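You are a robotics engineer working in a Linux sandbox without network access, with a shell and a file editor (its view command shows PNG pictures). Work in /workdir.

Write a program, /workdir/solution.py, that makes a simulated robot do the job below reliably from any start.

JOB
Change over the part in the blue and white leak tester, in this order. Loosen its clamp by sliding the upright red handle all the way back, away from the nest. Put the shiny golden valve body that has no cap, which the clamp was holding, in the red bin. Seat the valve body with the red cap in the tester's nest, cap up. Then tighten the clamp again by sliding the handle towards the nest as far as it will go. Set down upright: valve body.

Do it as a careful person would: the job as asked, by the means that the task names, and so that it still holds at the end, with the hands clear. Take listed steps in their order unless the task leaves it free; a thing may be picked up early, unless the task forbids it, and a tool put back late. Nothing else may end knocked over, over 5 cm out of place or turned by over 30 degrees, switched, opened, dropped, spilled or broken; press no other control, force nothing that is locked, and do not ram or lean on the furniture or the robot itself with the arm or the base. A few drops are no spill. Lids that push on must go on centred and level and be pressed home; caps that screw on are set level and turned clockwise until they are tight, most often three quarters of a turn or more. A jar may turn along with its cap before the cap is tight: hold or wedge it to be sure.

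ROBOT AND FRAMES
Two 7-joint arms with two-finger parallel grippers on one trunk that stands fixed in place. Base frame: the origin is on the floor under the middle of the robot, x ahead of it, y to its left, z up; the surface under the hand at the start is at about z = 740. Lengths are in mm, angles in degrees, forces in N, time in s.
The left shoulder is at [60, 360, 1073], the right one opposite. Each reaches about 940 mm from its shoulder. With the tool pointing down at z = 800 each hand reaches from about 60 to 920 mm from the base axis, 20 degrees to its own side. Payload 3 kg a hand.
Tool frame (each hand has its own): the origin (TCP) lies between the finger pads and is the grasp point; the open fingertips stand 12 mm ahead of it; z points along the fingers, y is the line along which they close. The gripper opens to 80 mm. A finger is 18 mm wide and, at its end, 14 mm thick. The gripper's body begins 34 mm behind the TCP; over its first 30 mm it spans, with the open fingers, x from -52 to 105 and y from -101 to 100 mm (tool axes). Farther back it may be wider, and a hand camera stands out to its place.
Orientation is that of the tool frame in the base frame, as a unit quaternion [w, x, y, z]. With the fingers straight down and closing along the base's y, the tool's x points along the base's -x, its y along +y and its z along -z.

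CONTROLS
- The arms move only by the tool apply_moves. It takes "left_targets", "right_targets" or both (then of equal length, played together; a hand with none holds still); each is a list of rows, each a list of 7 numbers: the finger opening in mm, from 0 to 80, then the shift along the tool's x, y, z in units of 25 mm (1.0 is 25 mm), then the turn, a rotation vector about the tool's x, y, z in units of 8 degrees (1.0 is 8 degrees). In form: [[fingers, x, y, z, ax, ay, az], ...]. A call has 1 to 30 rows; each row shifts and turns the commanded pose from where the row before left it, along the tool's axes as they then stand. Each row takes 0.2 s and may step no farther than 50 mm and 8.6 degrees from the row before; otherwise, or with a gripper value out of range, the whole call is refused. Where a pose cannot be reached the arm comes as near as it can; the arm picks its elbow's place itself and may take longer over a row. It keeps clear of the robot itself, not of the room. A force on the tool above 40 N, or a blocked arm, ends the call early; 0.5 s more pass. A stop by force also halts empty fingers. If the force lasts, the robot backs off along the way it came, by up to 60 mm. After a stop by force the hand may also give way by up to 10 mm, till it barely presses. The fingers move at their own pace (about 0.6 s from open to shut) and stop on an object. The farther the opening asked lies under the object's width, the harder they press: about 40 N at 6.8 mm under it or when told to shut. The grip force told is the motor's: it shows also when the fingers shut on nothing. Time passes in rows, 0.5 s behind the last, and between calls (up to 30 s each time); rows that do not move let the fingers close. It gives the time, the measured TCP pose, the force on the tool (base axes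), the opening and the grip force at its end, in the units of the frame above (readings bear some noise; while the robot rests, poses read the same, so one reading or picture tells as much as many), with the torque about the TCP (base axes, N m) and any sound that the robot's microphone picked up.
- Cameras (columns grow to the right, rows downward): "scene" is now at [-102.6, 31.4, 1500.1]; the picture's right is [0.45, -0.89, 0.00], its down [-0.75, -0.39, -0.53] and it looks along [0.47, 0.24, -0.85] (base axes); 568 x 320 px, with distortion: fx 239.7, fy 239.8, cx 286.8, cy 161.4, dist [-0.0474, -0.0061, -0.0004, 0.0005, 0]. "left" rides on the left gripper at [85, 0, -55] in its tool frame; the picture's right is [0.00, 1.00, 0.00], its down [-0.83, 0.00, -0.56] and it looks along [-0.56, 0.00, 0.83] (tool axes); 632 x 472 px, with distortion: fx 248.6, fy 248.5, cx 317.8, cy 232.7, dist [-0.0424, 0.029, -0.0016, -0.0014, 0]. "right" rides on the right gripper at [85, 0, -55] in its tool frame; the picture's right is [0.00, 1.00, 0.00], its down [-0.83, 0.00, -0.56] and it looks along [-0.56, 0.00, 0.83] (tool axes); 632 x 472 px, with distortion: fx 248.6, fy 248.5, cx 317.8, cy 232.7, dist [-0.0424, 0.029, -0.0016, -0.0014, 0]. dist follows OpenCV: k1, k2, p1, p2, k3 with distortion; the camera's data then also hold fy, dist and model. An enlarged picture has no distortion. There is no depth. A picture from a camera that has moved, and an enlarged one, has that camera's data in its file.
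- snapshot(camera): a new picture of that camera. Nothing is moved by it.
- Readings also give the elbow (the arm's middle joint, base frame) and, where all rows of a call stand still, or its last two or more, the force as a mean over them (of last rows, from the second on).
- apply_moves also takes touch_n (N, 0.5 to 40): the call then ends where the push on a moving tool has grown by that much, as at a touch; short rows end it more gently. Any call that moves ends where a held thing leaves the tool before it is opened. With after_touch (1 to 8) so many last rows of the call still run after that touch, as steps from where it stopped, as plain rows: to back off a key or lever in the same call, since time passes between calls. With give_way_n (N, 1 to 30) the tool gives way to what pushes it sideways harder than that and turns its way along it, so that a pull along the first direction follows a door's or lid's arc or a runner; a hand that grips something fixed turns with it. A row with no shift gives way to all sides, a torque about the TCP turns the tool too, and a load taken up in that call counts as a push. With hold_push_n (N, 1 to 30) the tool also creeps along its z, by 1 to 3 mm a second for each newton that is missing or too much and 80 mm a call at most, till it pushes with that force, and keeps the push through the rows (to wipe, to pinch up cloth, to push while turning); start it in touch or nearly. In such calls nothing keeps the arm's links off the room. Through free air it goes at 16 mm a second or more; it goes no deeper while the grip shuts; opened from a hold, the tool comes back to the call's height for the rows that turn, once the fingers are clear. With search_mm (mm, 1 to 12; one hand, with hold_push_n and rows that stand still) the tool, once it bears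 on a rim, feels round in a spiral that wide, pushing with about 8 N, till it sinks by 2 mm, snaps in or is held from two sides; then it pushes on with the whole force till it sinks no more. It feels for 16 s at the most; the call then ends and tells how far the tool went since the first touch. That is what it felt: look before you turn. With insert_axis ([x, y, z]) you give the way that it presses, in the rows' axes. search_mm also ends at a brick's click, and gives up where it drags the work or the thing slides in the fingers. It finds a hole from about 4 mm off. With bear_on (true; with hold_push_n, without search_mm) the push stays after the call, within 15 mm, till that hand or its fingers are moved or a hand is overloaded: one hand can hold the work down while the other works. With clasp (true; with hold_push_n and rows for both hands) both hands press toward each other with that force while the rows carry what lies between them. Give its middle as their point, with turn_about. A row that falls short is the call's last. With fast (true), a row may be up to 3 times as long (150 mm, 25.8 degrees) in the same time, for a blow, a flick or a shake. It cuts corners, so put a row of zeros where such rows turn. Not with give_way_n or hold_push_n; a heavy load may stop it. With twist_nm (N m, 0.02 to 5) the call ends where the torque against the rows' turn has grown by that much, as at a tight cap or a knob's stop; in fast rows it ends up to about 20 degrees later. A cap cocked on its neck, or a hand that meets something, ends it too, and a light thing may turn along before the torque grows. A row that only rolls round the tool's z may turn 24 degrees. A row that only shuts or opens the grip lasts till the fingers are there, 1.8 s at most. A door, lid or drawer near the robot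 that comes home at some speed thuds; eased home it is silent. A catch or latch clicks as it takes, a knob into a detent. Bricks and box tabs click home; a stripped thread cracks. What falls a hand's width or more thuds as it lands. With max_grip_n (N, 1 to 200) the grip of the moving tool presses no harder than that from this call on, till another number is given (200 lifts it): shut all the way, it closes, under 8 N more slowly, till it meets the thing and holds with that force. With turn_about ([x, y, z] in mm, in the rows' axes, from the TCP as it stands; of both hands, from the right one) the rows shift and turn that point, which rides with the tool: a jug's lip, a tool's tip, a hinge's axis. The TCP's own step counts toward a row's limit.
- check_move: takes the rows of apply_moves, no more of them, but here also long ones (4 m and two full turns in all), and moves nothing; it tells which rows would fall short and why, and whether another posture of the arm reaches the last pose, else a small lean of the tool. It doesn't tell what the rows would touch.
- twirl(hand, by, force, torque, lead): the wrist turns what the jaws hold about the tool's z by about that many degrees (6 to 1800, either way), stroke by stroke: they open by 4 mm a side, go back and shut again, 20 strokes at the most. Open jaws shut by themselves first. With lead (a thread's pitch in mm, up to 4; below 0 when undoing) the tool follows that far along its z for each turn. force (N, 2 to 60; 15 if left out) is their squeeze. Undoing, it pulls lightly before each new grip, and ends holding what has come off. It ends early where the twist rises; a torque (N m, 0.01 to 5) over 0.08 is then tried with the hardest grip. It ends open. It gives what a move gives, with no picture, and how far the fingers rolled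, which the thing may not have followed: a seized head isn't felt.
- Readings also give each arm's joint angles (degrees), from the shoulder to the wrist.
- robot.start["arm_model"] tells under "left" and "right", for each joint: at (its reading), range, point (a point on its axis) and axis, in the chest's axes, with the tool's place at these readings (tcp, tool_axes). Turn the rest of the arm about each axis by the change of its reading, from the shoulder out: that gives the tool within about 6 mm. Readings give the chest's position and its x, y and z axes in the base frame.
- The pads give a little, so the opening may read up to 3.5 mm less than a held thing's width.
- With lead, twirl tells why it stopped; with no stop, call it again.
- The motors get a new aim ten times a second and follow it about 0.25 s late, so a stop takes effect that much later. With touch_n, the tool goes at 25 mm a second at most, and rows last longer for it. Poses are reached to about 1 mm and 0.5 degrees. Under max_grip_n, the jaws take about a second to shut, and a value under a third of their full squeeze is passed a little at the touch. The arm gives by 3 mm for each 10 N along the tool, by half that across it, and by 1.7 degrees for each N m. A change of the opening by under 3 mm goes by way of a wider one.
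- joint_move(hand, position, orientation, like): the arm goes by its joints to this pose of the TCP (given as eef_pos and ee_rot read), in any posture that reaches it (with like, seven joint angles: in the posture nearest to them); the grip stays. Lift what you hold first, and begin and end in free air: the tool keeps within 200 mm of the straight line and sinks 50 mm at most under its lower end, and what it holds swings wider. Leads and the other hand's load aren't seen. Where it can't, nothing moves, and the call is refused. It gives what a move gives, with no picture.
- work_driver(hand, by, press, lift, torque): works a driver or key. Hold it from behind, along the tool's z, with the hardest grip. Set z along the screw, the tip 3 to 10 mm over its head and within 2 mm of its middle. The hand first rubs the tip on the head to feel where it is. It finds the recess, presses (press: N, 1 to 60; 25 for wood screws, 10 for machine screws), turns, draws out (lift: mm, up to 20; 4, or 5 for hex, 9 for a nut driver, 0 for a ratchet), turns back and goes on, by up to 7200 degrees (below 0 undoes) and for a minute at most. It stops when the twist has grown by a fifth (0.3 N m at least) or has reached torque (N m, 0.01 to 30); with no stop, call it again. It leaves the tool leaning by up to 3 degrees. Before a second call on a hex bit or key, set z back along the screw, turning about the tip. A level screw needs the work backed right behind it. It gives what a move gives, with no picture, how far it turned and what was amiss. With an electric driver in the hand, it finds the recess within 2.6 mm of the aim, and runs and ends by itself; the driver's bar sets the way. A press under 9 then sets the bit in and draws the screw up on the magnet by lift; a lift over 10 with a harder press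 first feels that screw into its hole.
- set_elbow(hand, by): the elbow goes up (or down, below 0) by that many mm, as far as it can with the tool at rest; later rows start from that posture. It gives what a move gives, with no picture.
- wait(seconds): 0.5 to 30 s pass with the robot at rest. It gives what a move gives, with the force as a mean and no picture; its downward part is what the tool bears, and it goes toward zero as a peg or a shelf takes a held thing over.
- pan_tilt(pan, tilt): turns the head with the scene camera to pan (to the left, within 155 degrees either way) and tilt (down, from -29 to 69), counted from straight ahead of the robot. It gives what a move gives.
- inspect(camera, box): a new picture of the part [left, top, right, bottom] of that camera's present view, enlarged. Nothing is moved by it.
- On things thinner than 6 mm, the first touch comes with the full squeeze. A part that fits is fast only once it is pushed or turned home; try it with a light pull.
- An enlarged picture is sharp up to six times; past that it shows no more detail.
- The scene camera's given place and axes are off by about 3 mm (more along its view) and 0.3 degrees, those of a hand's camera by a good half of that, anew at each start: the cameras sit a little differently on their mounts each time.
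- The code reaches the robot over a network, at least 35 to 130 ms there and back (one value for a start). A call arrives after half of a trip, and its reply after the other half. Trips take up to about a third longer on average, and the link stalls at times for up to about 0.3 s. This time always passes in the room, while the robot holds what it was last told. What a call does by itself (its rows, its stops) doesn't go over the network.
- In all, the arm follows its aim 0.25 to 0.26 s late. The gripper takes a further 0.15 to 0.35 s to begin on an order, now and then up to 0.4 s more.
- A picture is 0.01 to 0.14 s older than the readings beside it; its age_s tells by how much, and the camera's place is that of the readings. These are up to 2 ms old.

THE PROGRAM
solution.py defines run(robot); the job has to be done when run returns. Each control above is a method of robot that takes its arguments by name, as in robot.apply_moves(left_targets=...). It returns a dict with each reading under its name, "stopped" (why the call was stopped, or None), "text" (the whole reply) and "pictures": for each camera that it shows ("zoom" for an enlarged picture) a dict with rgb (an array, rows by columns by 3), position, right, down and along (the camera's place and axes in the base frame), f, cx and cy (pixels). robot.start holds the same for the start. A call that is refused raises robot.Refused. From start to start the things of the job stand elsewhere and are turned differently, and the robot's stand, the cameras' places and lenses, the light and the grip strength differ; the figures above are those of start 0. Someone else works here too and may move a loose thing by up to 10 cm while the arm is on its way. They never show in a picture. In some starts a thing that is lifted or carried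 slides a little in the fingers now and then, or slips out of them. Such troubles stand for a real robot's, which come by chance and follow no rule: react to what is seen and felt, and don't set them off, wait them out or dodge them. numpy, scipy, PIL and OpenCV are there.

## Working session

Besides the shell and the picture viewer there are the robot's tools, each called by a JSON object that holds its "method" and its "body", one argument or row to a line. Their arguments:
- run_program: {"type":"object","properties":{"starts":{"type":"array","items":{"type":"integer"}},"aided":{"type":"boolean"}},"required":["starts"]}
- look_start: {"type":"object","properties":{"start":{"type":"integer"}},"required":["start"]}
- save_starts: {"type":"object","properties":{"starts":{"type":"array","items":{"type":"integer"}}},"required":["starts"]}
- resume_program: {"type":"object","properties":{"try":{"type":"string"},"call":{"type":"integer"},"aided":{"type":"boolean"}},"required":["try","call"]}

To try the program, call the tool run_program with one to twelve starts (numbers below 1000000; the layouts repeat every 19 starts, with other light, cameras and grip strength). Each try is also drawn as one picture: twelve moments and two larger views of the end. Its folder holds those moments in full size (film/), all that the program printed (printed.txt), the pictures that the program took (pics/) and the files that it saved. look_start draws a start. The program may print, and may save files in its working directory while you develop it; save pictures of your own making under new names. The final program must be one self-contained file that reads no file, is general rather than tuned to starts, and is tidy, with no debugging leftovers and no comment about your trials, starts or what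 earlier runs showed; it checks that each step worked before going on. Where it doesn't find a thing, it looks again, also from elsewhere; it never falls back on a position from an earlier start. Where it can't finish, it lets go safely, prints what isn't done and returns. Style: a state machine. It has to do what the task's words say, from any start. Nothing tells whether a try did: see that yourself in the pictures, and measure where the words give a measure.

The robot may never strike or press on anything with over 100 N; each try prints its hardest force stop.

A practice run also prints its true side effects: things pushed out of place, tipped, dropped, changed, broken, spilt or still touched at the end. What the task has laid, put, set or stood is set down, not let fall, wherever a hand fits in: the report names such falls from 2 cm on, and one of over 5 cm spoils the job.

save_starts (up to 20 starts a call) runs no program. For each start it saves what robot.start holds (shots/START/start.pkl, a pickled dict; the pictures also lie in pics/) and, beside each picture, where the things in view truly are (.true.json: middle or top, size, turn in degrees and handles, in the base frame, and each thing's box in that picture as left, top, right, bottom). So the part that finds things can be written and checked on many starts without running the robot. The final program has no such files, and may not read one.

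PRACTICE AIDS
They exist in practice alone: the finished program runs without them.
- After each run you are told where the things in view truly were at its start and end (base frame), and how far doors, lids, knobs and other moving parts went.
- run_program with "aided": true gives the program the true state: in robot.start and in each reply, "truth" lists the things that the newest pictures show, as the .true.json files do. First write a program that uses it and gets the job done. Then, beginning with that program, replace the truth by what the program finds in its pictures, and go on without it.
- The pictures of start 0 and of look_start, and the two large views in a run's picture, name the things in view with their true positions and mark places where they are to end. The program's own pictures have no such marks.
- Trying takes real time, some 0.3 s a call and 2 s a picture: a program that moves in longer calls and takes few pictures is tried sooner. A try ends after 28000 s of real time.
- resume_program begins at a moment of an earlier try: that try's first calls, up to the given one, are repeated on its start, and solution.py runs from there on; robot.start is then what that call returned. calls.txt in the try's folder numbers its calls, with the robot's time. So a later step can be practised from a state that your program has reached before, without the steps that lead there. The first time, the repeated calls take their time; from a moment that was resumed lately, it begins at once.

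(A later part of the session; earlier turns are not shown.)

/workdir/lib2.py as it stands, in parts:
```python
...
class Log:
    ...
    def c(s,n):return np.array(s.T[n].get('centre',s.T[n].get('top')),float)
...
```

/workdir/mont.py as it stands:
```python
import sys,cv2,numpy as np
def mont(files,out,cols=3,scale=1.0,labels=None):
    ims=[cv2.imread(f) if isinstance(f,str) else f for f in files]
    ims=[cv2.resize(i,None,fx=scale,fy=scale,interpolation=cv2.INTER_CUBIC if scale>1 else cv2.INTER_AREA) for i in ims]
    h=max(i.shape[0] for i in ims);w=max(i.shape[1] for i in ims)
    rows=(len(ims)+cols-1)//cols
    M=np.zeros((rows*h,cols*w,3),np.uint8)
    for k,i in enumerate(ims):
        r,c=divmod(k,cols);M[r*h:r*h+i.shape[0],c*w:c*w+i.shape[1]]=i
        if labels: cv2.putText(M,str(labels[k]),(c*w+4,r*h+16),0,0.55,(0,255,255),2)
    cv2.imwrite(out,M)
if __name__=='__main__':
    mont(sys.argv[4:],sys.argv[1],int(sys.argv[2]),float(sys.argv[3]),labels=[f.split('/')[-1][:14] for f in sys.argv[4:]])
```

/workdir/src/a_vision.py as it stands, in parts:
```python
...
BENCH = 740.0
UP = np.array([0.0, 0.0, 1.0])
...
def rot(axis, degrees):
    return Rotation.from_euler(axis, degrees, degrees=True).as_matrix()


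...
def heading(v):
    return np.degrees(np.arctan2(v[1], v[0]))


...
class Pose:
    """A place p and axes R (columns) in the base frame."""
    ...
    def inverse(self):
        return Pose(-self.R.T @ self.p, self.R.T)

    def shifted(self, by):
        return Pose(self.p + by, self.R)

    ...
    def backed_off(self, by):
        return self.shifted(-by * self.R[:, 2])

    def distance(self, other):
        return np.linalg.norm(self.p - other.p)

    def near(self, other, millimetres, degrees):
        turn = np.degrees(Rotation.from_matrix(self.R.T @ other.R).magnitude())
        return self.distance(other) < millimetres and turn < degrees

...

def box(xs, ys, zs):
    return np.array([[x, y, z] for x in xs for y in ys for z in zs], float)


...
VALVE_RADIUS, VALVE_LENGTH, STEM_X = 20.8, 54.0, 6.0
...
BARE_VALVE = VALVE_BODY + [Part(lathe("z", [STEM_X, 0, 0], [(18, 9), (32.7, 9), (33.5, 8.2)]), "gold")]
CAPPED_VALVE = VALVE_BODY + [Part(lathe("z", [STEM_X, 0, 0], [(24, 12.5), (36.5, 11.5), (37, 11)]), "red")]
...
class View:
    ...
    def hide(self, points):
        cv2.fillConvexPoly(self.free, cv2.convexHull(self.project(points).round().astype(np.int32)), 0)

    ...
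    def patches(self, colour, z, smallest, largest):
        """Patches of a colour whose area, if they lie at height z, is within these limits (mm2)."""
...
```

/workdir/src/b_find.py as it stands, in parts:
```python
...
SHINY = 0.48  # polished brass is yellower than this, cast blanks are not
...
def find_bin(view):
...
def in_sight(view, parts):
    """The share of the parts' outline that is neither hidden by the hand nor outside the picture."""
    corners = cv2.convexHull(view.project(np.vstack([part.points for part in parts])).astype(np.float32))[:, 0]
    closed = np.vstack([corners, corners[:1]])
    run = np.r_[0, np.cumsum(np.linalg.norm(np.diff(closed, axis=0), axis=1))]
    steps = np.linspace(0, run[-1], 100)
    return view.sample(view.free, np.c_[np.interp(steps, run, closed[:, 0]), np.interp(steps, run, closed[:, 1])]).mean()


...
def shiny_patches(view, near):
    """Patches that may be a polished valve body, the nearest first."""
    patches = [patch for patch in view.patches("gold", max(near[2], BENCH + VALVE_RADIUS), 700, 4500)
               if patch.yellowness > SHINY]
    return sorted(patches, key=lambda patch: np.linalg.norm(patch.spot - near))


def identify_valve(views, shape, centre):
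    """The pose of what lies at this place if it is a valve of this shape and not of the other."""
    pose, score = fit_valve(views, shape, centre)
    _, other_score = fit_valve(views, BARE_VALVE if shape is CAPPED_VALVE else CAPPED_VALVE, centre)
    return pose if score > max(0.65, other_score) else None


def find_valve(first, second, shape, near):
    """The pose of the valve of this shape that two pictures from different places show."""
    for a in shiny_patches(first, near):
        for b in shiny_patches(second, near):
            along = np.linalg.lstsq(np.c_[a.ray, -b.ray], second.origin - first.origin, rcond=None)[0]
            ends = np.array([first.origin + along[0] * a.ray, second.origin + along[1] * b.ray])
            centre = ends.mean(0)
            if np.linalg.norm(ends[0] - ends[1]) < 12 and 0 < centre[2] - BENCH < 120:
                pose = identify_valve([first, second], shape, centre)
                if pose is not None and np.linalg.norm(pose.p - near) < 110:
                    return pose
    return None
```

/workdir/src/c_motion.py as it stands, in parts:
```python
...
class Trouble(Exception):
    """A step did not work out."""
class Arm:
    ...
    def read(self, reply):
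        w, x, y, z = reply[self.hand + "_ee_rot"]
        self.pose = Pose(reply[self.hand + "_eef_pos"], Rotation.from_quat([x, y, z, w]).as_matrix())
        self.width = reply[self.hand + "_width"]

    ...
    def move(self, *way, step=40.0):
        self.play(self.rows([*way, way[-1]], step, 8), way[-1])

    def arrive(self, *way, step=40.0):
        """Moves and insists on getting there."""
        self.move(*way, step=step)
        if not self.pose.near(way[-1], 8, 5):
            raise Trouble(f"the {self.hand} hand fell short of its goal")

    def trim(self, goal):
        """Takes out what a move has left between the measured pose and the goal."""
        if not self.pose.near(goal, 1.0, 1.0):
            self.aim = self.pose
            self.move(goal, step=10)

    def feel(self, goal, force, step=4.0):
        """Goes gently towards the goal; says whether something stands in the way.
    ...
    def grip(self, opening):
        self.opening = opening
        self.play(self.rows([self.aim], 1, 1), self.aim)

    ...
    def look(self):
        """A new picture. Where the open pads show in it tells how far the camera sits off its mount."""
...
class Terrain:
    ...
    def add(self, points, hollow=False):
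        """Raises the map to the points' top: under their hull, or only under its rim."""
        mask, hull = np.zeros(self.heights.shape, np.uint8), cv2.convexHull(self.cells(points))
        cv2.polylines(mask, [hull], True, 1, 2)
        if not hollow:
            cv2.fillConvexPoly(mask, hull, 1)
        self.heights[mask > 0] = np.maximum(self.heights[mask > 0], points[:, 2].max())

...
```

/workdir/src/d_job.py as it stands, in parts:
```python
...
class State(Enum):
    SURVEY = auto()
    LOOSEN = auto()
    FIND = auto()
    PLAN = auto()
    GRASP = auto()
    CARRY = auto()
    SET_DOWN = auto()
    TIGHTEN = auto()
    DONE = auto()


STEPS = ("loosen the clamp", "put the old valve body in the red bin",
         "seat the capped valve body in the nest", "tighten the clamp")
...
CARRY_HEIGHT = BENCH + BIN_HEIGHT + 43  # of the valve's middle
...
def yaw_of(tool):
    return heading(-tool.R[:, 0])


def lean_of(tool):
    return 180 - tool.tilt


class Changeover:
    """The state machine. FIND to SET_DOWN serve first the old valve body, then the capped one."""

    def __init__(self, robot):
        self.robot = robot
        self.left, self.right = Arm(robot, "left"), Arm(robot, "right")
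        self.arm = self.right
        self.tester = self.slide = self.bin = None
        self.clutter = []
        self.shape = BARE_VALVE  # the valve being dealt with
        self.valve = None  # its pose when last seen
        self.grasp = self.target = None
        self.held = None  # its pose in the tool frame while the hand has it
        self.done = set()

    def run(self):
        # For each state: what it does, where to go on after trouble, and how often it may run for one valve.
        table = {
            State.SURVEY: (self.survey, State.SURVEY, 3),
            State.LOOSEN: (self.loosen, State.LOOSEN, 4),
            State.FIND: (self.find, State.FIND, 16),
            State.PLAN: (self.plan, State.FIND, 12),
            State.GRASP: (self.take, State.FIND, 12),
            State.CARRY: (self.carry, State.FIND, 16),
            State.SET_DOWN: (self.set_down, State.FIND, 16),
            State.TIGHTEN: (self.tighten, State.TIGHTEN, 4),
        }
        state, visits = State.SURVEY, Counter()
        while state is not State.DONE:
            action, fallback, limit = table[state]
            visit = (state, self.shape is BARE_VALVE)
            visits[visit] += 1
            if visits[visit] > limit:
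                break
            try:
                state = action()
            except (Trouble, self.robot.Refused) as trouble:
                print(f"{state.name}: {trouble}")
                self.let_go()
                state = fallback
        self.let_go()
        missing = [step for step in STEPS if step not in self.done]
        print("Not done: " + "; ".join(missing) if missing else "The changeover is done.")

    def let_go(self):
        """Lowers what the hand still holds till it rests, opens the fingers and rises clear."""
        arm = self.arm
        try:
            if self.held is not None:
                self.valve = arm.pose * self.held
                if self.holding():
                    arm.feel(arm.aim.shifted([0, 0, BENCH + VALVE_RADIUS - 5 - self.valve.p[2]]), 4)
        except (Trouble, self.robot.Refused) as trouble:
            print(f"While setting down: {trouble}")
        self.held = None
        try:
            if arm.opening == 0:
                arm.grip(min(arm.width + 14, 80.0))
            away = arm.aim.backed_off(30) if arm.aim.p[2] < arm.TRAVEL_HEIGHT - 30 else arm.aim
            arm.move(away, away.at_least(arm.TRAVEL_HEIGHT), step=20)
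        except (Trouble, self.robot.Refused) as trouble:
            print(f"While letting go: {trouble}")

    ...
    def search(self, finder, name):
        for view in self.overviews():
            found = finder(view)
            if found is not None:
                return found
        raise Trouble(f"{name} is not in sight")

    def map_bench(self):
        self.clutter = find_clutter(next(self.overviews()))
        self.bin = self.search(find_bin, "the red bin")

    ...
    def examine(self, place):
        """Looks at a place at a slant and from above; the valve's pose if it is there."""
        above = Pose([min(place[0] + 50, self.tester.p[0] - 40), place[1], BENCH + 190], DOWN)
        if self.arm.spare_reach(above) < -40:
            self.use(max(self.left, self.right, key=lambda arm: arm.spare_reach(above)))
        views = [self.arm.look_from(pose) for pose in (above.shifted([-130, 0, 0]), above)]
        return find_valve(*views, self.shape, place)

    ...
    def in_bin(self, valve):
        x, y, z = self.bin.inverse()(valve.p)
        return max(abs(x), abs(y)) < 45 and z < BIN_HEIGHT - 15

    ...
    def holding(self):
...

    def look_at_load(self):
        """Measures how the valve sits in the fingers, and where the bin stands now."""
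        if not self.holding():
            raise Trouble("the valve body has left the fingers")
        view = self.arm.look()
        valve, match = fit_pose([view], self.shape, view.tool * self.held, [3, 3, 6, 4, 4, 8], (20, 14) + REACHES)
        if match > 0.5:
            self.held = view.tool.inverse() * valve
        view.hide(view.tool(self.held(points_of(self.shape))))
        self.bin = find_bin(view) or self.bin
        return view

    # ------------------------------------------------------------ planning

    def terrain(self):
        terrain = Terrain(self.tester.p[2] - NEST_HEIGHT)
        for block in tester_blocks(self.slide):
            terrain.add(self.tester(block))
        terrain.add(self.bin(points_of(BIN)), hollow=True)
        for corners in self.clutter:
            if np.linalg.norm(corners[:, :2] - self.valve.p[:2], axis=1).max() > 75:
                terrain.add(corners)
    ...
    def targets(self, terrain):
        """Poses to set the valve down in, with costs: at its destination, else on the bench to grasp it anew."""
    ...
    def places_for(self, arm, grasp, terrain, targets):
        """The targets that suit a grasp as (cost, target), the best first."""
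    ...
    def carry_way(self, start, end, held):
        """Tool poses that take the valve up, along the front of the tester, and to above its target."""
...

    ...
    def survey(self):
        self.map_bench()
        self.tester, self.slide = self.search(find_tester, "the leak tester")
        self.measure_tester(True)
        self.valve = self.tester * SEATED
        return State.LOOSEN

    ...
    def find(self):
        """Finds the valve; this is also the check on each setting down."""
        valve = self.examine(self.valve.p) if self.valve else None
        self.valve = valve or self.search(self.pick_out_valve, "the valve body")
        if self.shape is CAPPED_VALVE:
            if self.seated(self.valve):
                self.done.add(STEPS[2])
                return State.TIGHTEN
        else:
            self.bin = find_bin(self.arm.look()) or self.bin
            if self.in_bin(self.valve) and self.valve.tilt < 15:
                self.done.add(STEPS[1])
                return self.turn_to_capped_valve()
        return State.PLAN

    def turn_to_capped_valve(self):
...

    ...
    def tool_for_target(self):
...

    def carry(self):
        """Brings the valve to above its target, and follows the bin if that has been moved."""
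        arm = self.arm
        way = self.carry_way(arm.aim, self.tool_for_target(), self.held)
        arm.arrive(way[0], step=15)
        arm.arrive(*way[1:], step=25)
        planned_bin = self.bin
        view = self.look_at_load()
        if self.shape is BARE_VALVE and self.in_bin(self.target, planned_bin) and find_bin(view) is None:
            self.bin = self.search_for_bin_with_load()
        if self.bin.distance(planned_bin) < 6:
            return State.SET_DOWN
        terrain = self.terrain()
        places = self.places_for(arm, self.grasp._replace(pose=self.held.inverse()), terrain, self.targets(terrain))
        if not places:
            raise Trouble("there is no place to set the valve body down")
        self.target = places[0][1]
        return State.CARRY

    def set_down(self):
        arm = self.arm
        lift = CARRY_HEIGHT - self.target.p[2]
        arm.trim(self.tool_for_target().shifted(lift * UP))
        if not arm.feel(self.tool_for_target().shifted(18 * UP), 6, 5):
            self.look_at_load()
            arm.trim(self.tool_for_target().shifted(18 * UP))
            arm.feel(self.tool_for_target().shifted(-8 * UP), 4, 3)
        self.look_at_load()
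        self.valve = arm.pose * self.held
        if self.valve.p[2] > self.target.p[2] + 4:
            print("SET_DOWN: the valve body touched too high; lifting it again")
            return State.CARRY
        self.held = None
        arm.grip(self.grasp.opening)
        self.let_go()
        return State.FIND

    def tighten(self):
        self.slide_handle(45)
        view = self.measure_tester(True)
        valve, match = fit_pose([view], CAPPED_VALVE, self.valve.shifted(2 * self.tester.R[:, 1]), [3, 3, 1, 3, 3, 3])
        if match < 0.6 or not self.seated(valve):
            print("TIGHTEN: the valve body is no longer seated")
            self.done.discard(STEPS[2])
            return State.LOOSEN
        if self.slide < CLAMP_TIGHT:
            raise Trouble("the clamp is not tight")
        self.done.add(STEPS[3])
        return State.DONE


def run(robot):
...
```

```bash
cd /workdir && python - <<'EOF'
def sub(f,*pairs):
    s=open(f).read()
    for a,b in pairs:
        assert s.count(a)==1,(f,a,s.count(a))
        s=s.replace(a,b)
    open(f,'w').write(s)
sub('src/a_vision.py',('''    def distance(self, other):''','''    def levelled(self):
        return Pose(self.p, rot("z", heading(self.R[:, 0])))

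    def distance(self, other):'''),
('''def box(xs''','''def points_of(shape):
    return np.vstack([part.points for part in shape])


def box(xs'''))
sub('src/b_find.py',('np.vstack([part.points for part in parts])','points_of(parts)'),
('''    patches = [patch for patch in view.patches("gold", max(near[2], BENCH + VALVE_RADIUS), 700, 4500)
               if patch.yellowness > SHINY]
    return sorted(patches, key=lambda patch: np.linalg.norm(patch.spot - near))''','''    patches = [patch for patch in view.patches("gold", BENCH + VALVE_RADIUS + 4, 700, 5000) if patch.yellowness > SHINY]
    return sorted(patches, key=lambda patch: np.linalg.norm((patch.spot - near)[:2]))'''),
('''            if np.linalg.norm(ends[0] - ends[1]) < 12 and 0 < centre[2] - BENCH < 120:
                pose = identify_valve([first, second], shape, centre)
                if pose is not None and np.linalg.norm(pose.p - near) < 110:
''','''            meet = np.linalg.norm(ends[0] - ends[1]) < 12 and 0 < centre[2] - BENCH < 120
            if meet and np.linalg.norm((centre - near)[:2]) < 110:
                pose = identify_valve([first, second], shape, centre)
                if pose is not None:
'''))
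s=open('src/d_job.py').read()
a=s.index('    def run(self):');b=s.index('    def let_go(self):')
s=s[:a]+'''    def run(self):
        # For each state: what it does, where to go on after trouble, and how often it may run for one valve.
        table = {
            State.SURVEY: (self.survey, State.SURVEY, 3),
            State.LOOSEN: (self.loosen, State.LOOSEN, 4),
            State.FIND: (self.find, State.FIND, 16),
            State.PLAN: (self.plan, State.FIND, 12),
            State.GRASP: (self.take, State.FIND, 12),
            State.CARRY: (self.carry, State.PUT_BACK, 30),
            State.SET_DOWN: (self.set_down, State.PUT_BACK, 20),
            State.PUT_BACK: (self.put_back, State.FIND, 10),
            State.TIGHTEN: (self.tighten, State.TIGHTEN, 4),
        }
        state, visits = State.SURVEY, Counter()
        while state is not State.DONE:
            action, fallback, limit = table[state]
            visit = (state, self.shape is BARE_VALVE)
            visits[visit] += 1
            if visits[visit] > limit:
                self.let_go()
                break
            try:
                state = action()
            except (Trouble, self.robot.Refused) as trouble:
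                print(f"{state.name}: {trouble}")
                state = fallback
                if state is not State.PUT_BACK:
                    self.let_go()
        missing = [step for step in STEPS if step not in self.done]
        print("Not done: " + "; ".join(missing) if missing else "The changeover is done.")

'''+s[b:]
a=s.index('    def carry(self):');b=s.index('    def tighten(self):')
s=s[:a]+'''    def carry(self):
        """Brings the valve to above its target, and follows the bin if that has been moved."""
        way = self.carry_way(self.arm.aim, self.tool_for_target(), self.held)
        self.arm.arrive(way[0], step=15)
        self.arm.arrive(*way[1:], step=25)
        view = self.look_at_load()
        if not self.in_bin(self.target):
            return State.SET_DOWN
        planned, self.bin = self.bin, find_bin(view) or self.look_round_for_bin()
        if self.bin.distance(planned) < 6:
            return State.SET_DOWN
        terrain = self.terrain()
        places = self.places_for(self.arm, self.grasp._replace(pose=self.held.inverse()), terrain, self.targets(terrain))
        if not places:
            raise Trouble("there is no place to set the valve body down")
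        self.target = places[0][1]
        return State.CARRY

    def set_down(self):
        """Lowers the valve till it rests, and lets go only if it has come all the way down."""
        arm = self.arm
        arm.trim(self.tool_for_target().shifted((CARRY_HEIGHT - self.target.p[2]) * UP))
        if not arm.feel(self.tool_for_target().shifted(18 * UP), 6, 5):
            self.look_at_load()
            arm.trim(self.tool_for_target().shifted(18 * UP))
            arm.feel(self.tool_for_target().shifted(-10 * UP), 4, 3)
        self.look_at_load()
        valve = arm.pose * self.held
        if valve.p[2] > self.target.p[2] + 4:
            self.misses += 1
            if self.misses % 3 == 0:
                raise Trouble("the valve body keeps touching above its place")
            return State.CARRY
        self.valve, self.held = valve, None
        self.let_go()
        return State.FIND

    def put_back(self):
        """After trouble on the way, takes the valve back to where it stood if the hand still has it."""
        if self.holding() and self.target is not self.valve:
            self.target = self.valve
            return State.CARRY
        self.let_go()
        return State.FIND

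'''+s[b:]
open('src/d_job.py','w').write(s)
sub('src/d_job.py',('''    TIGHTEN = auto()''','''    PUT_BACK = auto()
    TIGHTEN = auto()'''),
('''        self.done = set()''','''        self.misses = 0
        self.done = set()'''),
('''        view.hide(view.tool(self.held(points_of(self.shape))))
        self.bin = find_bin(view) or self.bin
        return view
''','''        view.hide(view.tool(self.held(points_of(self.shape))))
        return view

    def look_round_for_bin(self):
        """Looks for the bin from a little higher up, with the valve in the hand."""
        start = self.arm.aim
        for shift in ([-60, 0, 110], [30, 0, 110], [0, 90, 110], [-30, -90, 110]):
            self.arm.move(start.shifted(shift), step=25)
            found = find_bin(self.look_at_load())
            if found is not None:
                return found
        raise Trouble("the red bin is not in sight")
'''),
('"""Measures how the valve sits in the fingers, and where the bin stands now."""','"""Measures how the valve sits in the fingers; returns the picture with the valve masked out."""'),
('''        return find_valve(*views, self.shape, place)''','''        self.bin = find_bin(views[1]) or self.bin
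        return find_valve(*views, self.shape, place)'''),
('''        else:
            self.bin = find_bin(self.arm.look()) or self.bin
            if self.in_bin(self.valve) and self.valve.tilt < 15:
                self.done.add(STEPS[1])
                return self.turn_to_capped_valve()
''','''        elif self.in_bin(self.valve) and self.valve.tilt < 15:
            self.done.add(STEPS[1])
            return self.turn_to_capped_valve()
'''),
('''        self.map_bench()
        self.tester, self.slide = self.search(find_tester, "the leak tester")
''','''        self.tester, self.slide = self.search(find_tester, "the leak tester")
        self.map_bench()
'''),
('FIND to SET_DOWN serve','FIND to PUT_BACK serve'),
)
EOF
cat > src/z_dev.py <<'EOF'


# ---- development logging
import pickle as _pickle, builtins as _b, time as _time
_log = open('log.txt', 'w'); _shots = []; _clock = [0.0]; _state = ['']
def _f(v):
    if isinstance(v, Pose):
        return '(%s yaw %.1f tilt %.1f)' % (np.round(v.p, 1), heading(v.R[:, 0]), v.tilt)
    if isinstance(v, (tuple, list)): return '[' + ', '.join(map(_f, v)) + ']'
    if isinstance(v, (float, np.floating)): return '%.2f' % v
    return str(v)
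def log(*a): _b.print('%6.1f' % _clock[0], *map(_f, a), file=_log, flush=True)
def print(*a):
    _b.print(*a); log('PRINT', *a)
def _wrap(owner, name, after):
    f = getattr(owner, name) if owner else globals()[name]
    def g(*a, **k):
        r = f(*a, **k); after(r, *a, **k); return r
    setattr(owner, name, g) if owner else globals().__setitem__(name, g)
def _read(r, arm, reply):
    _clock[0] = reply['clock']; arm.last = reply
_wrap(Arm, 'read', _read)
_wrap(Arm, 'play', lambda r, arm, rows, goal, **k: log('   ', arm.hand[0], len(rows), 'to', np.round(goal.p, 1), 'yaw %.0f lean %.0f' % (yaw_of(goal), lean_of(goal)), 'err', np.round(arm.pose.p - goal.p, 1), 'w', arm.width, 'F', arm.last[arm.hand + '_wrist_force'], 'TOUCH' if r else '', arm.last.get('sound', '')))
_wrap(Arm, 'look', lambda v, arm: (_shots.append((_clock[0], _state[0], {k: (x.astype(np.uint8) if k == 'rgb' else x) for k, x in dict(rgb=v.rgb.clip(0, 255), origin=v.origin).items()})), log('    look', len(_shots) - 1, np.round(np.median(arm.mount_errors, 0), 1) if arm.mount_errors else None)))
_wrap(None, 'fit_valve', lambda r, views, shape, c: log('    fit_valve', len(views), 'capped' if shape is CAPPED_VALVE else 'bare', r))
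_wrap(None, 'fit_tester', lambda r, *a: log('    tester', r))
_wrap(None, 'find_bin', lambda r, *a: log('    bin', r))
_wrap(None, 'fit_pose', lambda r, views, shape, guess, leeway, *a: log('    valve fit', r) if shape in (BARE_VALVE, CAPPED_VALVE) and leeway[0] < 10 else None) if False else None
_fp = fit_pose
def fit_pose(views, shape, guess, leeway, *a):
    r = _fp(views, shape, guess, leeway, *a)
    if (shape is BARE_VALVE or shape is CAPPED_VALVE) and leeway[0] < 10: log('    valve fit', r, 'moved', np.round(r[0].p - guess.p, 1))
    return r
_wrap(Changeover, 'choose_grasp', lambda r, c: log('    chose', r, c.arm.hand, *( (c.grasp.opening, 'pick yaw %.0f lean %.0f' % (yaw_of(c.valve * c.grasp.pose), lean_of(c.valve * c.grasp.pose)), 'target', c.target, 'put yaw %.0f lean %.0f' % (yaw_of(c.target * c.grasp.pose), lean_of(c.target * c.grasp.pose))) if r else ())))
def _staged(name):
    f = getattr(Changeover, name)
    def g(self):
        _state[0] = name; log(name.upper(), 'valve', self.valve); t = _time.process_time()
        try: return f(self)
        finally: log('    cpu %.1f' % (_time.process_time() - t))
    setattr(Changeover, name, g)
for _n in 'survey loosen find plan take carry set_down put_back tighten'.split(): _staged(_n)
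EOF
cat > build.sh <<'EOF'
#!/bin/bash
# build.sh [dev files...]
cd /workdir
cat src/a_vision.py src/b_find.py src/c_motion.py src/d_job.py "$@" > solution.py
python -c "import ast;ast.parse(open('solution.py').read())" && wc -l solution.py
EOF
chmod +x build.sh; sed -i '/^_wrap(None, .fit_pose/d; s/^_wrap(Arm, .look.*/_n_looks = [0]\ndef _looked(v, arm):\n    _n_looks[0] += 1; log("    look", _n_looks[0], np.round(np.median(arm.mount_errors, 0), 1) if arm.mount_errors else None)\n_wrap(Arm, "look", _looked)/' src/z_dev.py; ./build.sh src/z_dev.py
```

```text
1105 solution.py
```

{"method": "run_program", "body": {
  "starts": [19]
}}

```text
start 19: the program ran to its end; ended at 118 s after 85 calls; force stops 0; side effects: none; picture: runs/010_start19/film.png
truly, at the start (base frame, mm): tester clamp middle [790.0, 95.0, 811.0], slid to 27.0 (shut 0.0, open 35.0); cracked valve body middle [790.0, 185.0, 795.0], turned -90.0 degrees; scrap bin middle [522.0, -14.0, 770.0], turned 132.0 degrees; capped valve body middle [450.0, 130.0, 767.0], turned -90.0 degrees; leak tester nest top [790.0, 185.0, 768.0], turned -90.0 degrees; press lever middle [862.0, -190.0, 1095.0], turned to -0.0 degrees (shut 0.0, open 100.0); press ram middle [850.0, -140.0, 966.0], slid to 0.0 (shut 0.0, open 42.0); rework bin middle [580.0, -200.0, 770.0], turned -88.0 degrees; red dust cap middle [450.0, 124.0, 791.0], turned -90.0 degrees; finished parts tray middle [605.0, 250.0, 750.0], turned -90.0 degrees; marking punch middle [850.0, -140.0, 867.0], slid to -0.0 (shut 0.0, open 5.0); sponge middle [580.0, -380.0, 756.0]; brass valve blank middle [645.0, 450.0, 771.0], turned -88.0 degrees; brass valve blank middle [575.0, 520.0, 771.0], turned -96.0 degrees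; brush switch middle [797.0, -380.0, 780.0], turned to -30.0 degrees (shut -30.0, open 30.0); air valve lever middle [900.0, 174.0, 924.0], turned to 0.0 degrees (shut 0.0, open 90.0)
truly, at the end (base frame, mm): tester clamp middle [790.0, 100.0, 811.0], slid to 32.5 (shut 0.0, open 35.0); cracked valve body middle [481.0, -11.0, 765.0], turned -96.0 degrees; scrap bin middle [520.0, -14.0, 770.0], turned 132.0 degrees; capped valve body middle [789.0, 188.0, 795.0], turned -90.0 degrees; leak tester nest top [790.0, 185.0, 768.0], turned -90.0 degrees; red dust cap middle [789.0, 182.0, 819.0], turned -90.0 degrees; air valve lever middle [900.0, 174.0, 924.0], turned to 0.0 degrees (shut 0.0, open 90.0); test button middle [900.0, 80.0, 897.0], slid to -0.0 (shut 0.0, open 4.0); small spray bottle trigger middle [345.0, -620.0, 920.0], turned to -0.0 degrees (shut 0.0, open 20.0); finished parts tray middle [605.0, 250.0, 750.0], turned -90.0 degrees; press ram middle [850.0, -140.0, 966.0], slid to 0.0 (shut 0.0, open 42.0); marking punch middle [850.0, -140.0, 867.0], slid to -0.0 (shut 0.0, open 5.0); small spray bottle middle [350.0, -590.0, 852.0], turned 80.0 degrees; thread plug gauge middle [940.0, 350.0, 753.0], turned -82.0 degrees; brass valve blank middle [645.0, 450.0, 771.0], turned -88.0 degrees; press lever middle [862.0, -190.0, 1095.0], turned to -0.0 degrees (shut 0.0, open 100.0)
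truly, parts that move: tester clamp slides from 0 (shut) to 35 (open) mm: 27 at the start, -0 to 32.5 on the way, 32.5 at the end; press lever turns from 0 (shut) to 100 (open) degrees: -0 at the start, -0 to -0 on the way, -0 at the end; press ram slides from 0 (shut) to 42 (open) mm: 0 at the start, 0 to 0 on the way, 0 at the end; marking punch slides from 0 (shut) to 5 (open) mm: -0 at the start, -0 to -0 on the way, -0 at the end; brush switch turns from -30 (shut) to 30 (open) degrees: -30 at the start, -30 to -30 on the way, -30 at the end; air valve lever turns from 0 (shut) to 90 (open) degrees: 0 at the start, 0 to 0 on the way, 0 at the end; small spray bottle trigger turns from 0 (shut) to 20 (open) degrees: -0 at the start, -0 to -0 on the way, -0 at the end; test button slides from 0 (shut) to 4 (open) mm: -0 at the start, -0 to -0 on the way, -0 at the end
The old valve body lies in the red bin, where the hand has no room to stand it upright.
Not done: put the old valve body in the red bin
```

```bash
cd /workdir && cut -c1-190 runs/010_start19/log.txt | sed 's/  */ /g' | head -110; ls runs/010_start19/pics | head -50 | tr '\n' ' '
```

```text
 0.0 SURVEY valve None
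 3.0 r 12 to [ 400. -480. 1120.] yaw -0 lean 0 err [-1.1 0.9 -0.7] w 79.60 F [0.00, 0.00, 0.20] 
 5.2 l 8 to [ 520. 60. 1080.] yaw -0 lean 10 err [-1.5 0.7 0. ] w 79.40 F [0.50, -0.30, 0.00] 
 5.2 look 1 [ 2. 0. -0.1]
 5.2 tester [([788.5 185.6 769. ] yaw -0.2 tilt 0.0), 26.61, 0.93]
 6.8 l 4 to [ 520. 60. 1080.] yaw -0 lean 10 err [-1.6 0.9 0. ] w 79.40 F [-0.40, -1.00, 0.30] 
 6.8 look 2 [ 1.9 0.1 -0.1]
 8.3 l 4 to [ 520. 60. 1080.] yaw -0 lean 10 err [-1.6 1. 0. ] w 79.40 F [0.10, -0.20, 1.00] 
 8.3 look 3 [ 2. 0.1 -0.1]
 8.3 bin ([521.3 -12.8 738.6] yaw 42.2 tilt 0.0)
 11.1 l 10 to [738.4 140.8 939. ] yaw -0 lean 0 err [0.2 1. 0.2] w 79.40 F [0.40, 0.10, 0.90] 
 11.1 look 4 [ 2. 0.1 -0.1]
 11.1 tester [([789.7 184.5 768.5] yaw 0.0 tilt 0.0), 27.14, 0.93]
 11.1 cpu 0.5
 11.1 LOOSEN valve ([789.7 184.5 789.3] yaw -90.0 tilt 0.0)
 14.0 l 8 to [775. 53.7 882.2] yaw 0 lean 25 err [-0.2 0.3 -1.5] w 50.10 F [0.60, -0.30, 0.40] 
 16.0 l 5 to [789.8 53.7 850.5] yaw 0 lean 25 err [-0.1 0.7 -0.1] w 50.10 F [-0.60, -0.30, 0.30] 
 17.7 l 1 to [789.8 53.7 850.5] yaw 0 lean 25 err [-0.2 0.9 -0. ] w 22.00 F [0.50, -0.20, 0.60] 
 20.5 l 10 to [789.9 16.5 850.5] yaw 0 lean 25 err [-0.2 10.4 0.1] w 22.00 F [-1.20, 2.80, 0.80] TOUCH 
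 21.8 l 3 to [789.9 16.5 850.5] yaw 0 lean 25 err [-0.2 10.4 0.1] w 22.00 F [-1.10, 2.10, 1.50] TOUCH 
 23.2 l 1 to [789.7 26.9 850.6] yaw 0 lean 25 err [-0.1 -0.1 0. ] w 49.90 F [-0.20, -0.10, 0.90] 
 24.4 l 3 to [758.2 26.7 918.7] yaw 0 lean 25 err [-0.1 0.3 -0.5] w 49.90 F [-0.70, -0.50, 0.00] 
 26.4 l 7 to [739.8 139.5 938.5] yaw 0 lean 0 err [ 0.3 -0.1 -0.9] w 79.80 F [-0.60, 0.30, 0.10] 
 26.4 look 5 [ 2. 0. -0.1]
 26.4 tester [([789.7 184.6 768.6] yaw 0.0 tilt 0.0), 0.09, 0.95]
 26.4 cpu 0.1
 26.4 FIND valve ([789.7 184.5 789.3] yaw -90.0 tilt 0.0)
 28.6 l 7 to [619.7 184.5 930. ] yaw -0 lean 0 err [ 1.3 1.8 -0.4] w 79.80 F [-0.60, -1.00, 0.10] 
 28.6 look 6 [ 2. 0. -0.1]
 30.7 l 7 to [749.7 184.5 930. ] yaw -0 lean 0 err [ 1.9 0.1 -0.5] w 79.80 F [0.30, 0.00, 0.40] 
 30.7 look 7 [ 2. 0. -0.1]
 30.7 bin None
 30.7 fit_valve 2 bare [([790.7 185.1 786.8] yaw -89.8 tilt 2.1), 0.89]
 30.7 fit_valve 2 capped [([790.5 184.9 787.2] yaw -90.6 tilt 119.3), 0.81]
 30.7 cpu 0.4
 30.7 PLAN valve ([790.7 185.1 786.8] yaw -89.8 tilt 2.1)
 30.7 chose True left 30.70 pick yaw 0 lean 15 target ([521.3 -12.8 763.4] yaw -90.0 tilt 0.0) put yaw 0 lean 15
 30.7 cpu 0.1
 30.7 TAKE valve ([790.7 185.1 786.8] yaw -89.8 tilt 0.0)
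 33.9 l 7 to [782. 179.1 847.2] yaw 0 lean 15 err [ 2.5 -1. -0.9] w 30.80 F [-0.30, 0.20, 0.40] 
 33.9 look 8 [ 2. 0. -0.1]
 33.9 valve fit [([790.3 184.9 788.6] yaw -90.3 tilt 0.4), 0.87] moved [-0.3 -0.2 1.9]
 35.0 l 2 to [781.6 179. 849.1] yaw -0 lean 15 err [-0.5 -0.3 0.4] w 30.80 F [-0.10, -0.30, -0.80] 
 37.6 l 8 to [789. 178.9 821.4] yaw -0 lean 15 err [-0.2 0.5 2.4] w 30.80 F [-0.50, 0.10, 0.20] TOUCH 
 38.7 l 1 to [789. 178.9 821.4] yaw -0 lean 15 err [-0.1 0.4 2.4] w 30.80 F [-1.10, -0.10, 0.10] TOUCH 
 39.7 l 2 to [788.6 179.3 824.8] yaw -0 lean 15 err [-0.1 0.3 0.1] w 30.80 F [-0.60, -0.60, 0.30] 
 40.9 l 1 to [788.6 179.3 824.8] yaw -0 lean 15 err [-0.1 0.3 0.2] w 17.10 F [0.70, -0.10, 0.50] 
 40.9 cpu 0.1
 40.9 CARRY valve ([790.3 184.9 788.6] yaw -90.3 tilt 0.0)
 42.5 l 5 to [788.6 179.3 879.4] yaw -0 lean 15 err [-1. 0.4 -0.4] w 17.10 F [-1.50, 0.70, -2.10] 
 46.5 l 17 to [519.5 -18.1 879.4] yaw 0 lean 15 err [-1. -0.1 -1.2] w 17.10 F [0.50, 1.30, -2.50] 
 46.5 look 9 [ 2. 0. -0.1]
 46.5 valve fit [([520.5 -12.8 842. ] yaw -90.7 tilt 2.2), 0.94] moved [0.2 0.3 0.1]
 46.5 bin ([521.4 -15. 739.5] yaw 42.0 tilt 0.1)
 46.5 cpu 0.1
 46.5 SET_DOWN valve ([790.3 184.9 788.6] yaw -90.3 tilt 0.0)
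 47.7 l 2 to [520.6 -19. 879.2] yaw 0 lean 13 err [ 0. 0.3 -0.4] w 17.10 F [0.70, 0.40, -2.90] 
 50.9 l 13 to [520.6 -19. 817.6] yaw 0 lean 13 err [-0.6 -1.3 0. ] w 17.10 F [0.60, -1.00, -3.20] 
 50.9 look 10 [ 2. 0. -0.1]
 50.9 valve fit [([520.6 -14.4 782.8] yaw -89.0 tilt 2.5), 0.91] moved [-0.7 0.1 1. ]
 52.0 l 2 to [522.4 -19.1 816.6] yaw -0 lean 11 err [ 0.7 0.6 -0.1] w 17.10 F [0.10, 0.00, -2.60] 
 54.1 l 10 to [522.4 -19.1 788.6] yaw -0 lean 11 err [ 0.9 0.6 12.6] w 17.10 F [0.80, 0.30, -2.90] TOUCH 
 55.2 l 5 to [522.4 -19.1 788.6] yaw -0 lean 11 err [ 0.8 0.6 12.6] w 17.10 F [1.00, 0.20, -2.00] TOUCH 
 55.2 look 11 [ 2. 0. -0.1]
 55.2 valve fit [([522. -12.8 766.6] yaw -91.4 tilt 3.4), 0.80] moved [ 0. -0.3 0.6]
 56.5 l 1 to [523.2 -18.5 801.2] yaw -0 lean 11 err [0.2 0.9 0.2] w 31.20 F [0.50, 0.60, 0.30] 
 58.7 l 8 to [517.5 -18.7 920. ] yaw -0 lean 11 err [ 0.7 -0.4 0.1] w 31.20 F [0.50, -0.20, -0.10] 
 58.7 cpu 0.1
 58.7 FIND valve ([522. -12.6 766.6] yaw -91.5 tilt 3.4)
 60.9 l 5 to [442. -12.6 930. ] yaw -0 lean 0 err [-0.8 -0.7 0.6] w 79.90 F [0.90, 0.10, -0.30] 
 60.9 look 12 [2. 0. 0.1]
 63.0 l 7 to [572. -12.6 930. ] yaw -0 lean 0 err [-0.4 -0.6 0.3] w 79.90 F [-0.40, 0.00, -0.20] 
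 63.0 look 13 [2. 0. 0.]
 63.0 bin ([520.3 -14.5 738.7] yaw 42.2 tilt 0.0)
 63.0 fit_valve 2 bare [([487.6 -11.7 764.9] yaw -95.7 tilt 97.3), 0.81]
 63.0 fit_valve 2 capped [([487.3 -11.5 765.6] yaw -95.7 tilt 105.2), 0.72]
 63.0 cpu 0.5
 63.0 PLAN valve ([487.6 -11.7 764.9] yaw -95.7 tilt 97.3)
 65.8 l 8 to [ 520. 60. 1080.] yaw -0 lean 10 err [-0.7 -1.5 0.9] w 79.90 F [-0.50, -0.20, 0.80] 
 65.8 look 14 [2. 0. 0.]
 67.3 l 4 to [ 520. 60. 1080.] yaw -0 lean 10 err [-0.5 -1.7 0.9] w 79.90 F [-0.70, 0.30, 0.80] 
 67.3 look 15 [2. 0. 0.]
 67.3 bin ([519.5 -12.6 738.7] yaw 42.6 tilt 0.0)
 67.3 chose False left
 67.3 PRINT The old valve body lies in the red bin, where the hand has no room to stand it upright.
 67.3 cpu 0.2
 67.3 FIND valve None
 68.9 l 4 to [ 520. 60. 1080.] yaw -0 lean 10 err [-0.5 -1.7 0.9] w 79.90 F [-0.40, 0.20, 0.00] 
 68.9 look 16 [1.9 0. 0. ]
 68.9 fit_valve 1 capped [([449.4 132.5 751.8] yaw -89.4 tilt 0.7), 0.87]
 68.9 fit_valve 1 bare [([449.6 131.6 754.7] yaw -90.3 tilt 5.5), 0.81]
 68.9 fit_valve 1 capped [([486.9 -12.9 762.4] yaw 86.6 tilt 104.8), 0.70]
 68.9 fit_valve 1 bare [([479.8 -11.1 762.3] yaw -118.5 tilt 61.7), 0.70]
 68.9 fit_valve 1 capped [([ 566.2 -324.8 763.4] yaw 41.8 tilt 109.5), 0.28]
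 68.9 fit_valve 1 bare [([ 568.1 -326.7 763.8] yaw 161.6 tilt 108.5), 0.34]
 72.1 l 9 to [368.5 131.6 930. ] yaw -0 lean 0 err [ 0.5 -1. 1. ] w 79.90 F [-0.50, 0.20, -0.20] 
 72.1 look 17 [1.9 0. 0. ]
 74.2 l 7 to [498.5 131.6 930. ] yaw -0 lean 0 err [ 0.3 -0.9 0.9] w 79.90 F [-0.10, 0.10, -0.10] 
 74.2 look 18 [1.9 0. 0. ]
 74.2 bin ([521.9 -16.2 737.9] yaw 42.2 tilt 0.1)
 74.2 fit_valve 2 capped [([451. 129.7 759.2] yaw -89.8 tilt 0.4), 0.84]
 74.2 fit_valve 2 bare [([451.1 129.3 758.7] yaw -89.7 tilt 3.9), 0.71]
 74.2 cpu 1.2
 74.2 PLAN valve ([451. 129.7 759.2] yaw -89.8 tilt 0.4)
 74.2 chose True left 37.30 pick yaw 0 lean 15 target ([789.7 184.6 789.4] yaw -90.0 tilt 0.0) put yaw 0 lean 15
 74.2 cpu 0.0
 74.2 TAKE valve ([451. 129.7 759.2] yaw -89.8 tilt 0.0)
 77.6 l 8 to [442.3 123.7 819.8] yaw 0 lean 15 err [ 0.1 -0.2 1. ] w 37.10 F [0.00, 0.40, -0.10] 
 77.6 look 19 [1.9 0. 0. ]
 77.6 valve fit [([451.1 130. 760.1] yaw -90.4 tilt 0.1), 0.85] moved [0.1 0.3 0.9]
000_left.json 000_left.png 000_right.json 000_right.png 000_scene.json 000_scene.png 004_left.json 004_left.png 006_left.json 006_left.png 008_left.json 008_left.png 011_left.json 011_left.png 022_left.json 022_left.png 025_left.json 025_left.png 027_left.json 027_left.png 031_left.json 031_left.png 041_left.json 041_left.png 044_left.json 044_left.png 049_left.json 049_left.png 054_left.json 054_left.png 056_left.json 056_left.png 059_left.json 059_left.png 061_left.json 061_left.png 063_left.json 063_left.png 066_left.json 066_left.png 068_left.json 068_left.png 072_left.json 072_left.png 078_left.json 078_left.png 082_left.json 082_left.png 085_left.json 085_left.png 
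```

```bash
cd /workdir && python - <<'EOF'
from mont import mont
import cv2
P='runs/010_start19/pics/%03d_left.png'
ims=[cv2.imread(P%k)[::-1,::-1][90:330,190:440].copy() for k in(31,41,44,49,54,56)]
mont(ims,'v/a.png',3,2.4,labels=[31,41,44,49,54,56])
EOF
sed -n 40,56p runs/010_start19/calls.txt | cut -c1-200
```

```text
40 55.3 s snapshot
41 56.5 s apply_moves
42 58.7 s apply_moves
43 60.9 s apply_moves
44 61.0 s snapshot
45 63.0 s apply_moves
46 63.1 s snapshot
47 65.8 s apply_moves
48 65.8 s snapshot
49 67.3 s apply_moves
50 67.4 s snapshot
51 68.9 s apply_moves
52 69.0 s snapshot
53 72.1 s apply_moves
54 72.2 s snapshot
55 74.2 s apply_moves
56 74.3 s snapshot
```

View /workdir/v/a.png

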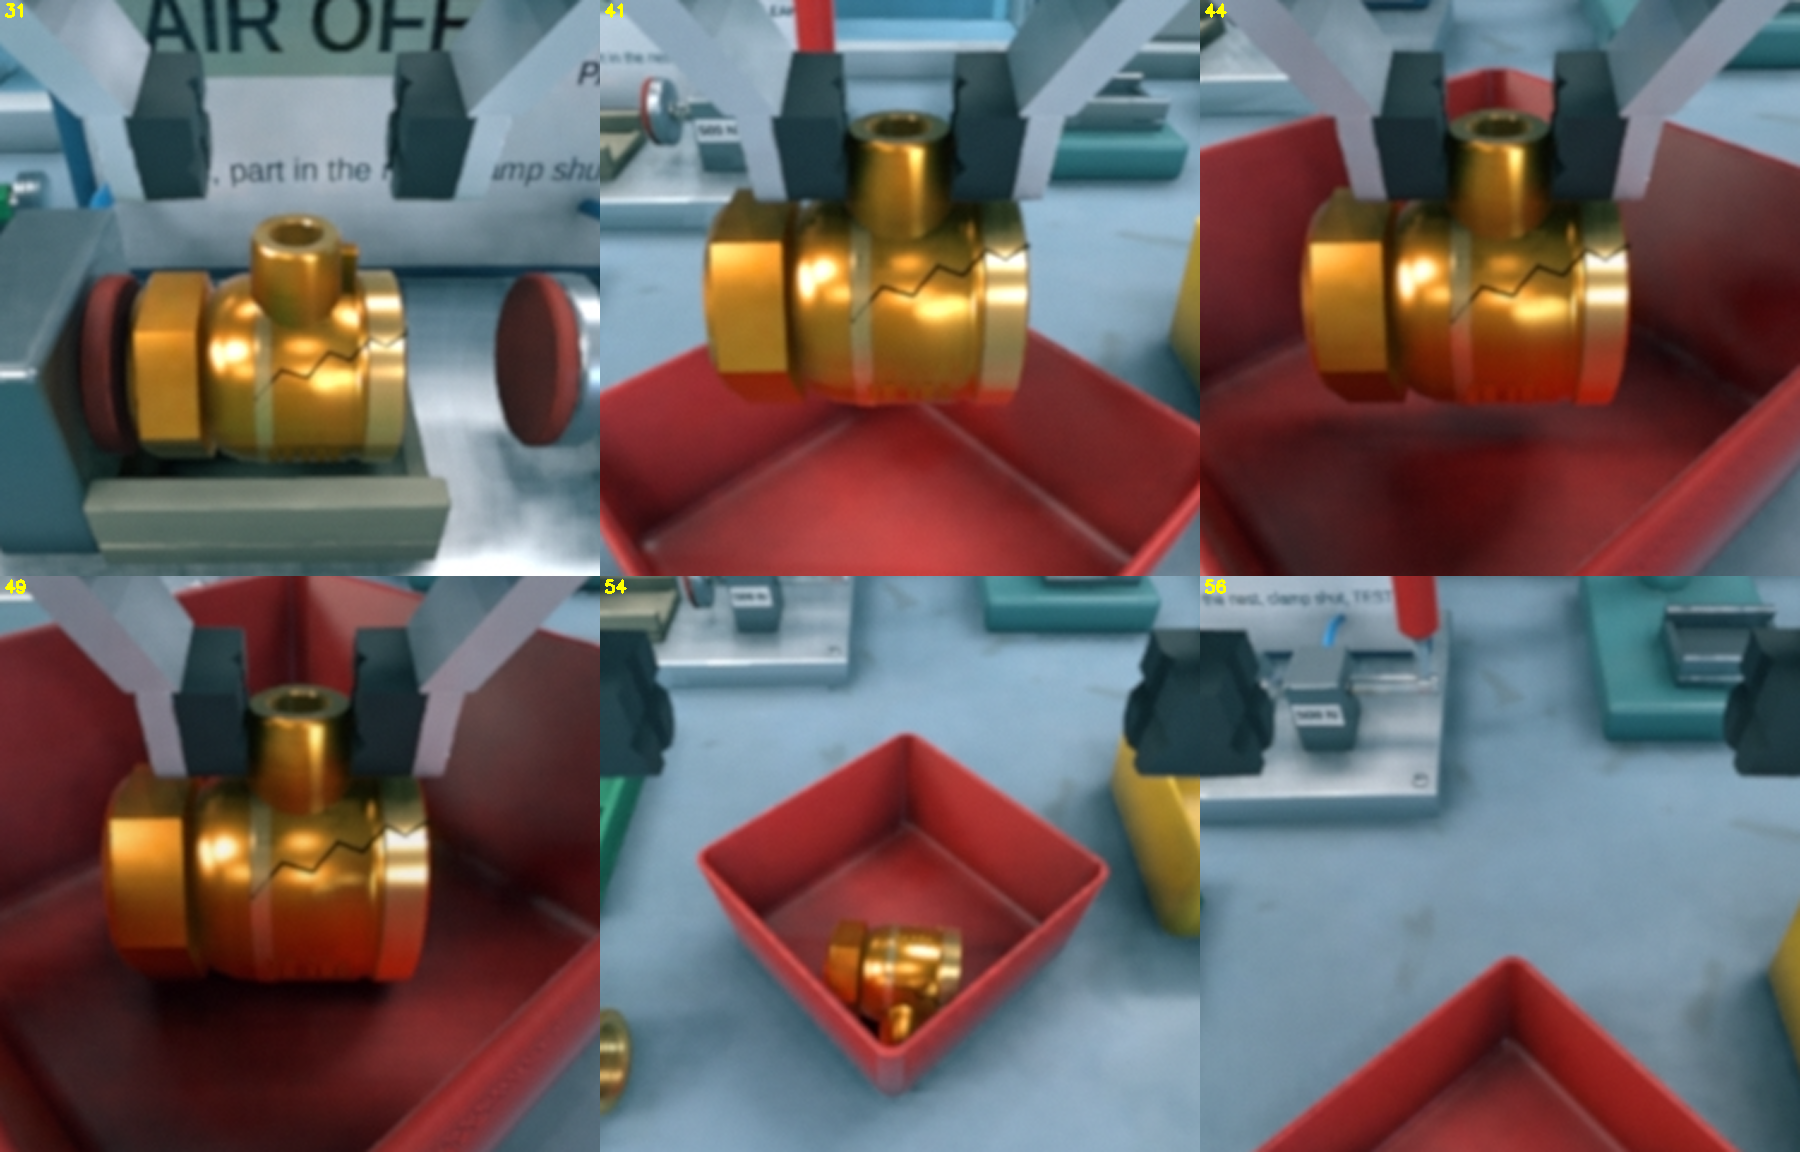

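```bash
cd /workdir && cat > exp.py <<'EOF'
def tv(robot,tag,name='cracked valve body'):
    r=robot.snapshot(camera='left')
    t=[t for t in r['truth'] if t['name']==name]
    print(tag,[{k:x[k] for k in('centre','yaw','tilt')} for x in t],[k for k in r if 'eef' in k])
def run(robot):
    a=Arm(robot,'left');a.opening=0.0
    tv(robot,'held')
    a.grip(31.0);tv(robot,'open')
    robot.wait(seconds=1);tv(robot,'1s')
    a.move(a.aim.backed_off(30),step=20);tv(robot,'backed')
EOF
./build.sh exp.py
```

```text
1071 solution.py
```

{"method": "resume_program", "body": {
  "try": "010_start19",
  "call": 39,
  "aided": true
}}

```text
start 19: the program crashed; ended at 55 s after 0 calls; force stops 0; side effects: cracked body is still touched; picture: runs/011_start19/film.png
truly, at the start (base frame, mm): tester clamp middle [790.0, 95.0, 811.0], slid to 27.0 (shut 0.0, open 35.0); cracked valve body middle [790.0, 185.0, 795.0], turned -90.0 degrees; scrap bin middle [522.0, -14.0, 770.0], turned 132.0 degrees; capped valve body middle [450.0, 130.0, 767.0], turned -90.0 degrees; leak tester nest top [790.0, 185.0, 768.0], turned -90.0 degrees; press lever middle [862.0, -190.0, 1095.0], turned to -0.0 degrees (shut 0.0, open 100.0); press ram middle [850.0, -140.0, 966.0], slid to 0.0 (shut 0.0, open 42.0); rework bin middle [580.0, -200.0, 770.0], turned -88.0 degrees; red dust cap middle [450.0, 124.0, 791.0], turned -90.0 degrees; finished parts tray middle [605.0, 250.0, 750.0], turned -90.0 degrees; marking punch middle [850.0, -140.0, 867.0], slid to -0.0 (shut 0.0, open 5.0); sponge middle [580.0, -380.0, 756.0]; brass valve blank middle [645.0, 450.0, 771.0], turned -88.0 degrees; brass valve blank middle [575.0, 520.0, 771.0], turned -96.0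 degrees; brush switch middle [797.0, -380.0, 780.0], turned to -30.0 degrees (shut -30.0, open 30.0); air valve lever middle [900.0, 174.0, 924.0], turned to 0.0 degrees (shut 0.0, open 90.0)
truly, at the end (base frame, mm): tester clamp middle [790.0, 68.0, 811.0], slid to -0.0 (shut 0.0, open 35.0); cracked valve body middle [523.0, -12.0, 772.0], turned -90.0 degrees; scrap bin middle [522.0, -14.0, 770.0], turned 132.0 degrees; capped valve body middle [450.0, 130.0, 767.0], turned -90.0 degrees; leak tester nest top [790.0, 185.0, 768.0], turned -90.0 degrees; red dust cap middle [450.0, 124.0, 791.0], turned -90.0 degrees; rework bin middle [580.0, -200.0, 770.0], turned -88.0 degrees; small spray bottle trigger middle [345.0, -620.0, 920.0], turned to -0.0 degrees (shut 0.0, open 20.0); finished parts tray middle [605.0, 250.0, 750.0], turned -90.0 degrees; small spray bottle middle [350.0, -590.0, 852.0], turned 80.0 degrees; marking punch middle [850.0, -140.0, 867.0], slid to -0.0 (shut 0.0, open 5.0); sponge middle [580.0, -380.0, 756.0]; press ram middle [850.0, -140.0, 966.0], slid to 0.0 (shut 0.0, open 42.0); test button middle [900.0, 80.0, 897.0], slid to -0.0 (shut 0.0, open 4.0); oil jug middle [670.0, -565.0, 812.0], turned 10.0 degrees; air valve lever middle [900.0, 174.0, 924.0], turned to 0.0 degrees (shut 0.0, open 90.0)
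truly, parts that move: tester clamp slides from 0 (shut) to 35 (open) mm: 27 at the start, -0 to 27.5 on the way, -0 at the end; press lever turns from 0 (shut) to 100 (open) degrees: -0 at the start, -0 to -0 on the way, -0 at the end; press ram slides from 0 (shut) to 42 (open) mm: 0 at the start, 0 to 0 on the way, 0 at the end; marking punch slides from 0 (shut) to 5 (open) mm: -0 at the start, -0 to -0 on the way, -0 at the end; brush switch turns from -30 (shut) to 30 (open) degrees: -30 at the start, -30 to -30 on the way, -30 at the end; air valve lever turns from 0 (shut) to 90 (open) degrees: 0 at the start, 0 to 0 on the way, 0 at the end; small spray bottle trigger turns from 0 (shut) to 20 (open) degrees: -0 at the start, -0 to -0 on the way, -0 at the end; test button slides from 0 (shut) to 4 (open) mm: -0 at the start, -0 to -0 on the way, -0 at the end
Traceback (most recent call last):
  File "solution.py", line 1067, in run
    a=Arm(robot,'left');a.opening=0.0
  File "solution.py", line 465, in __init__
    self.mount = self.pose.inverse() * camera_pose(robot.start["pictures"][hand])
                                                   ~~~~~~~~~~~~~~~~~~~~~~~^^^^^^
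KeyError: 'left'
```

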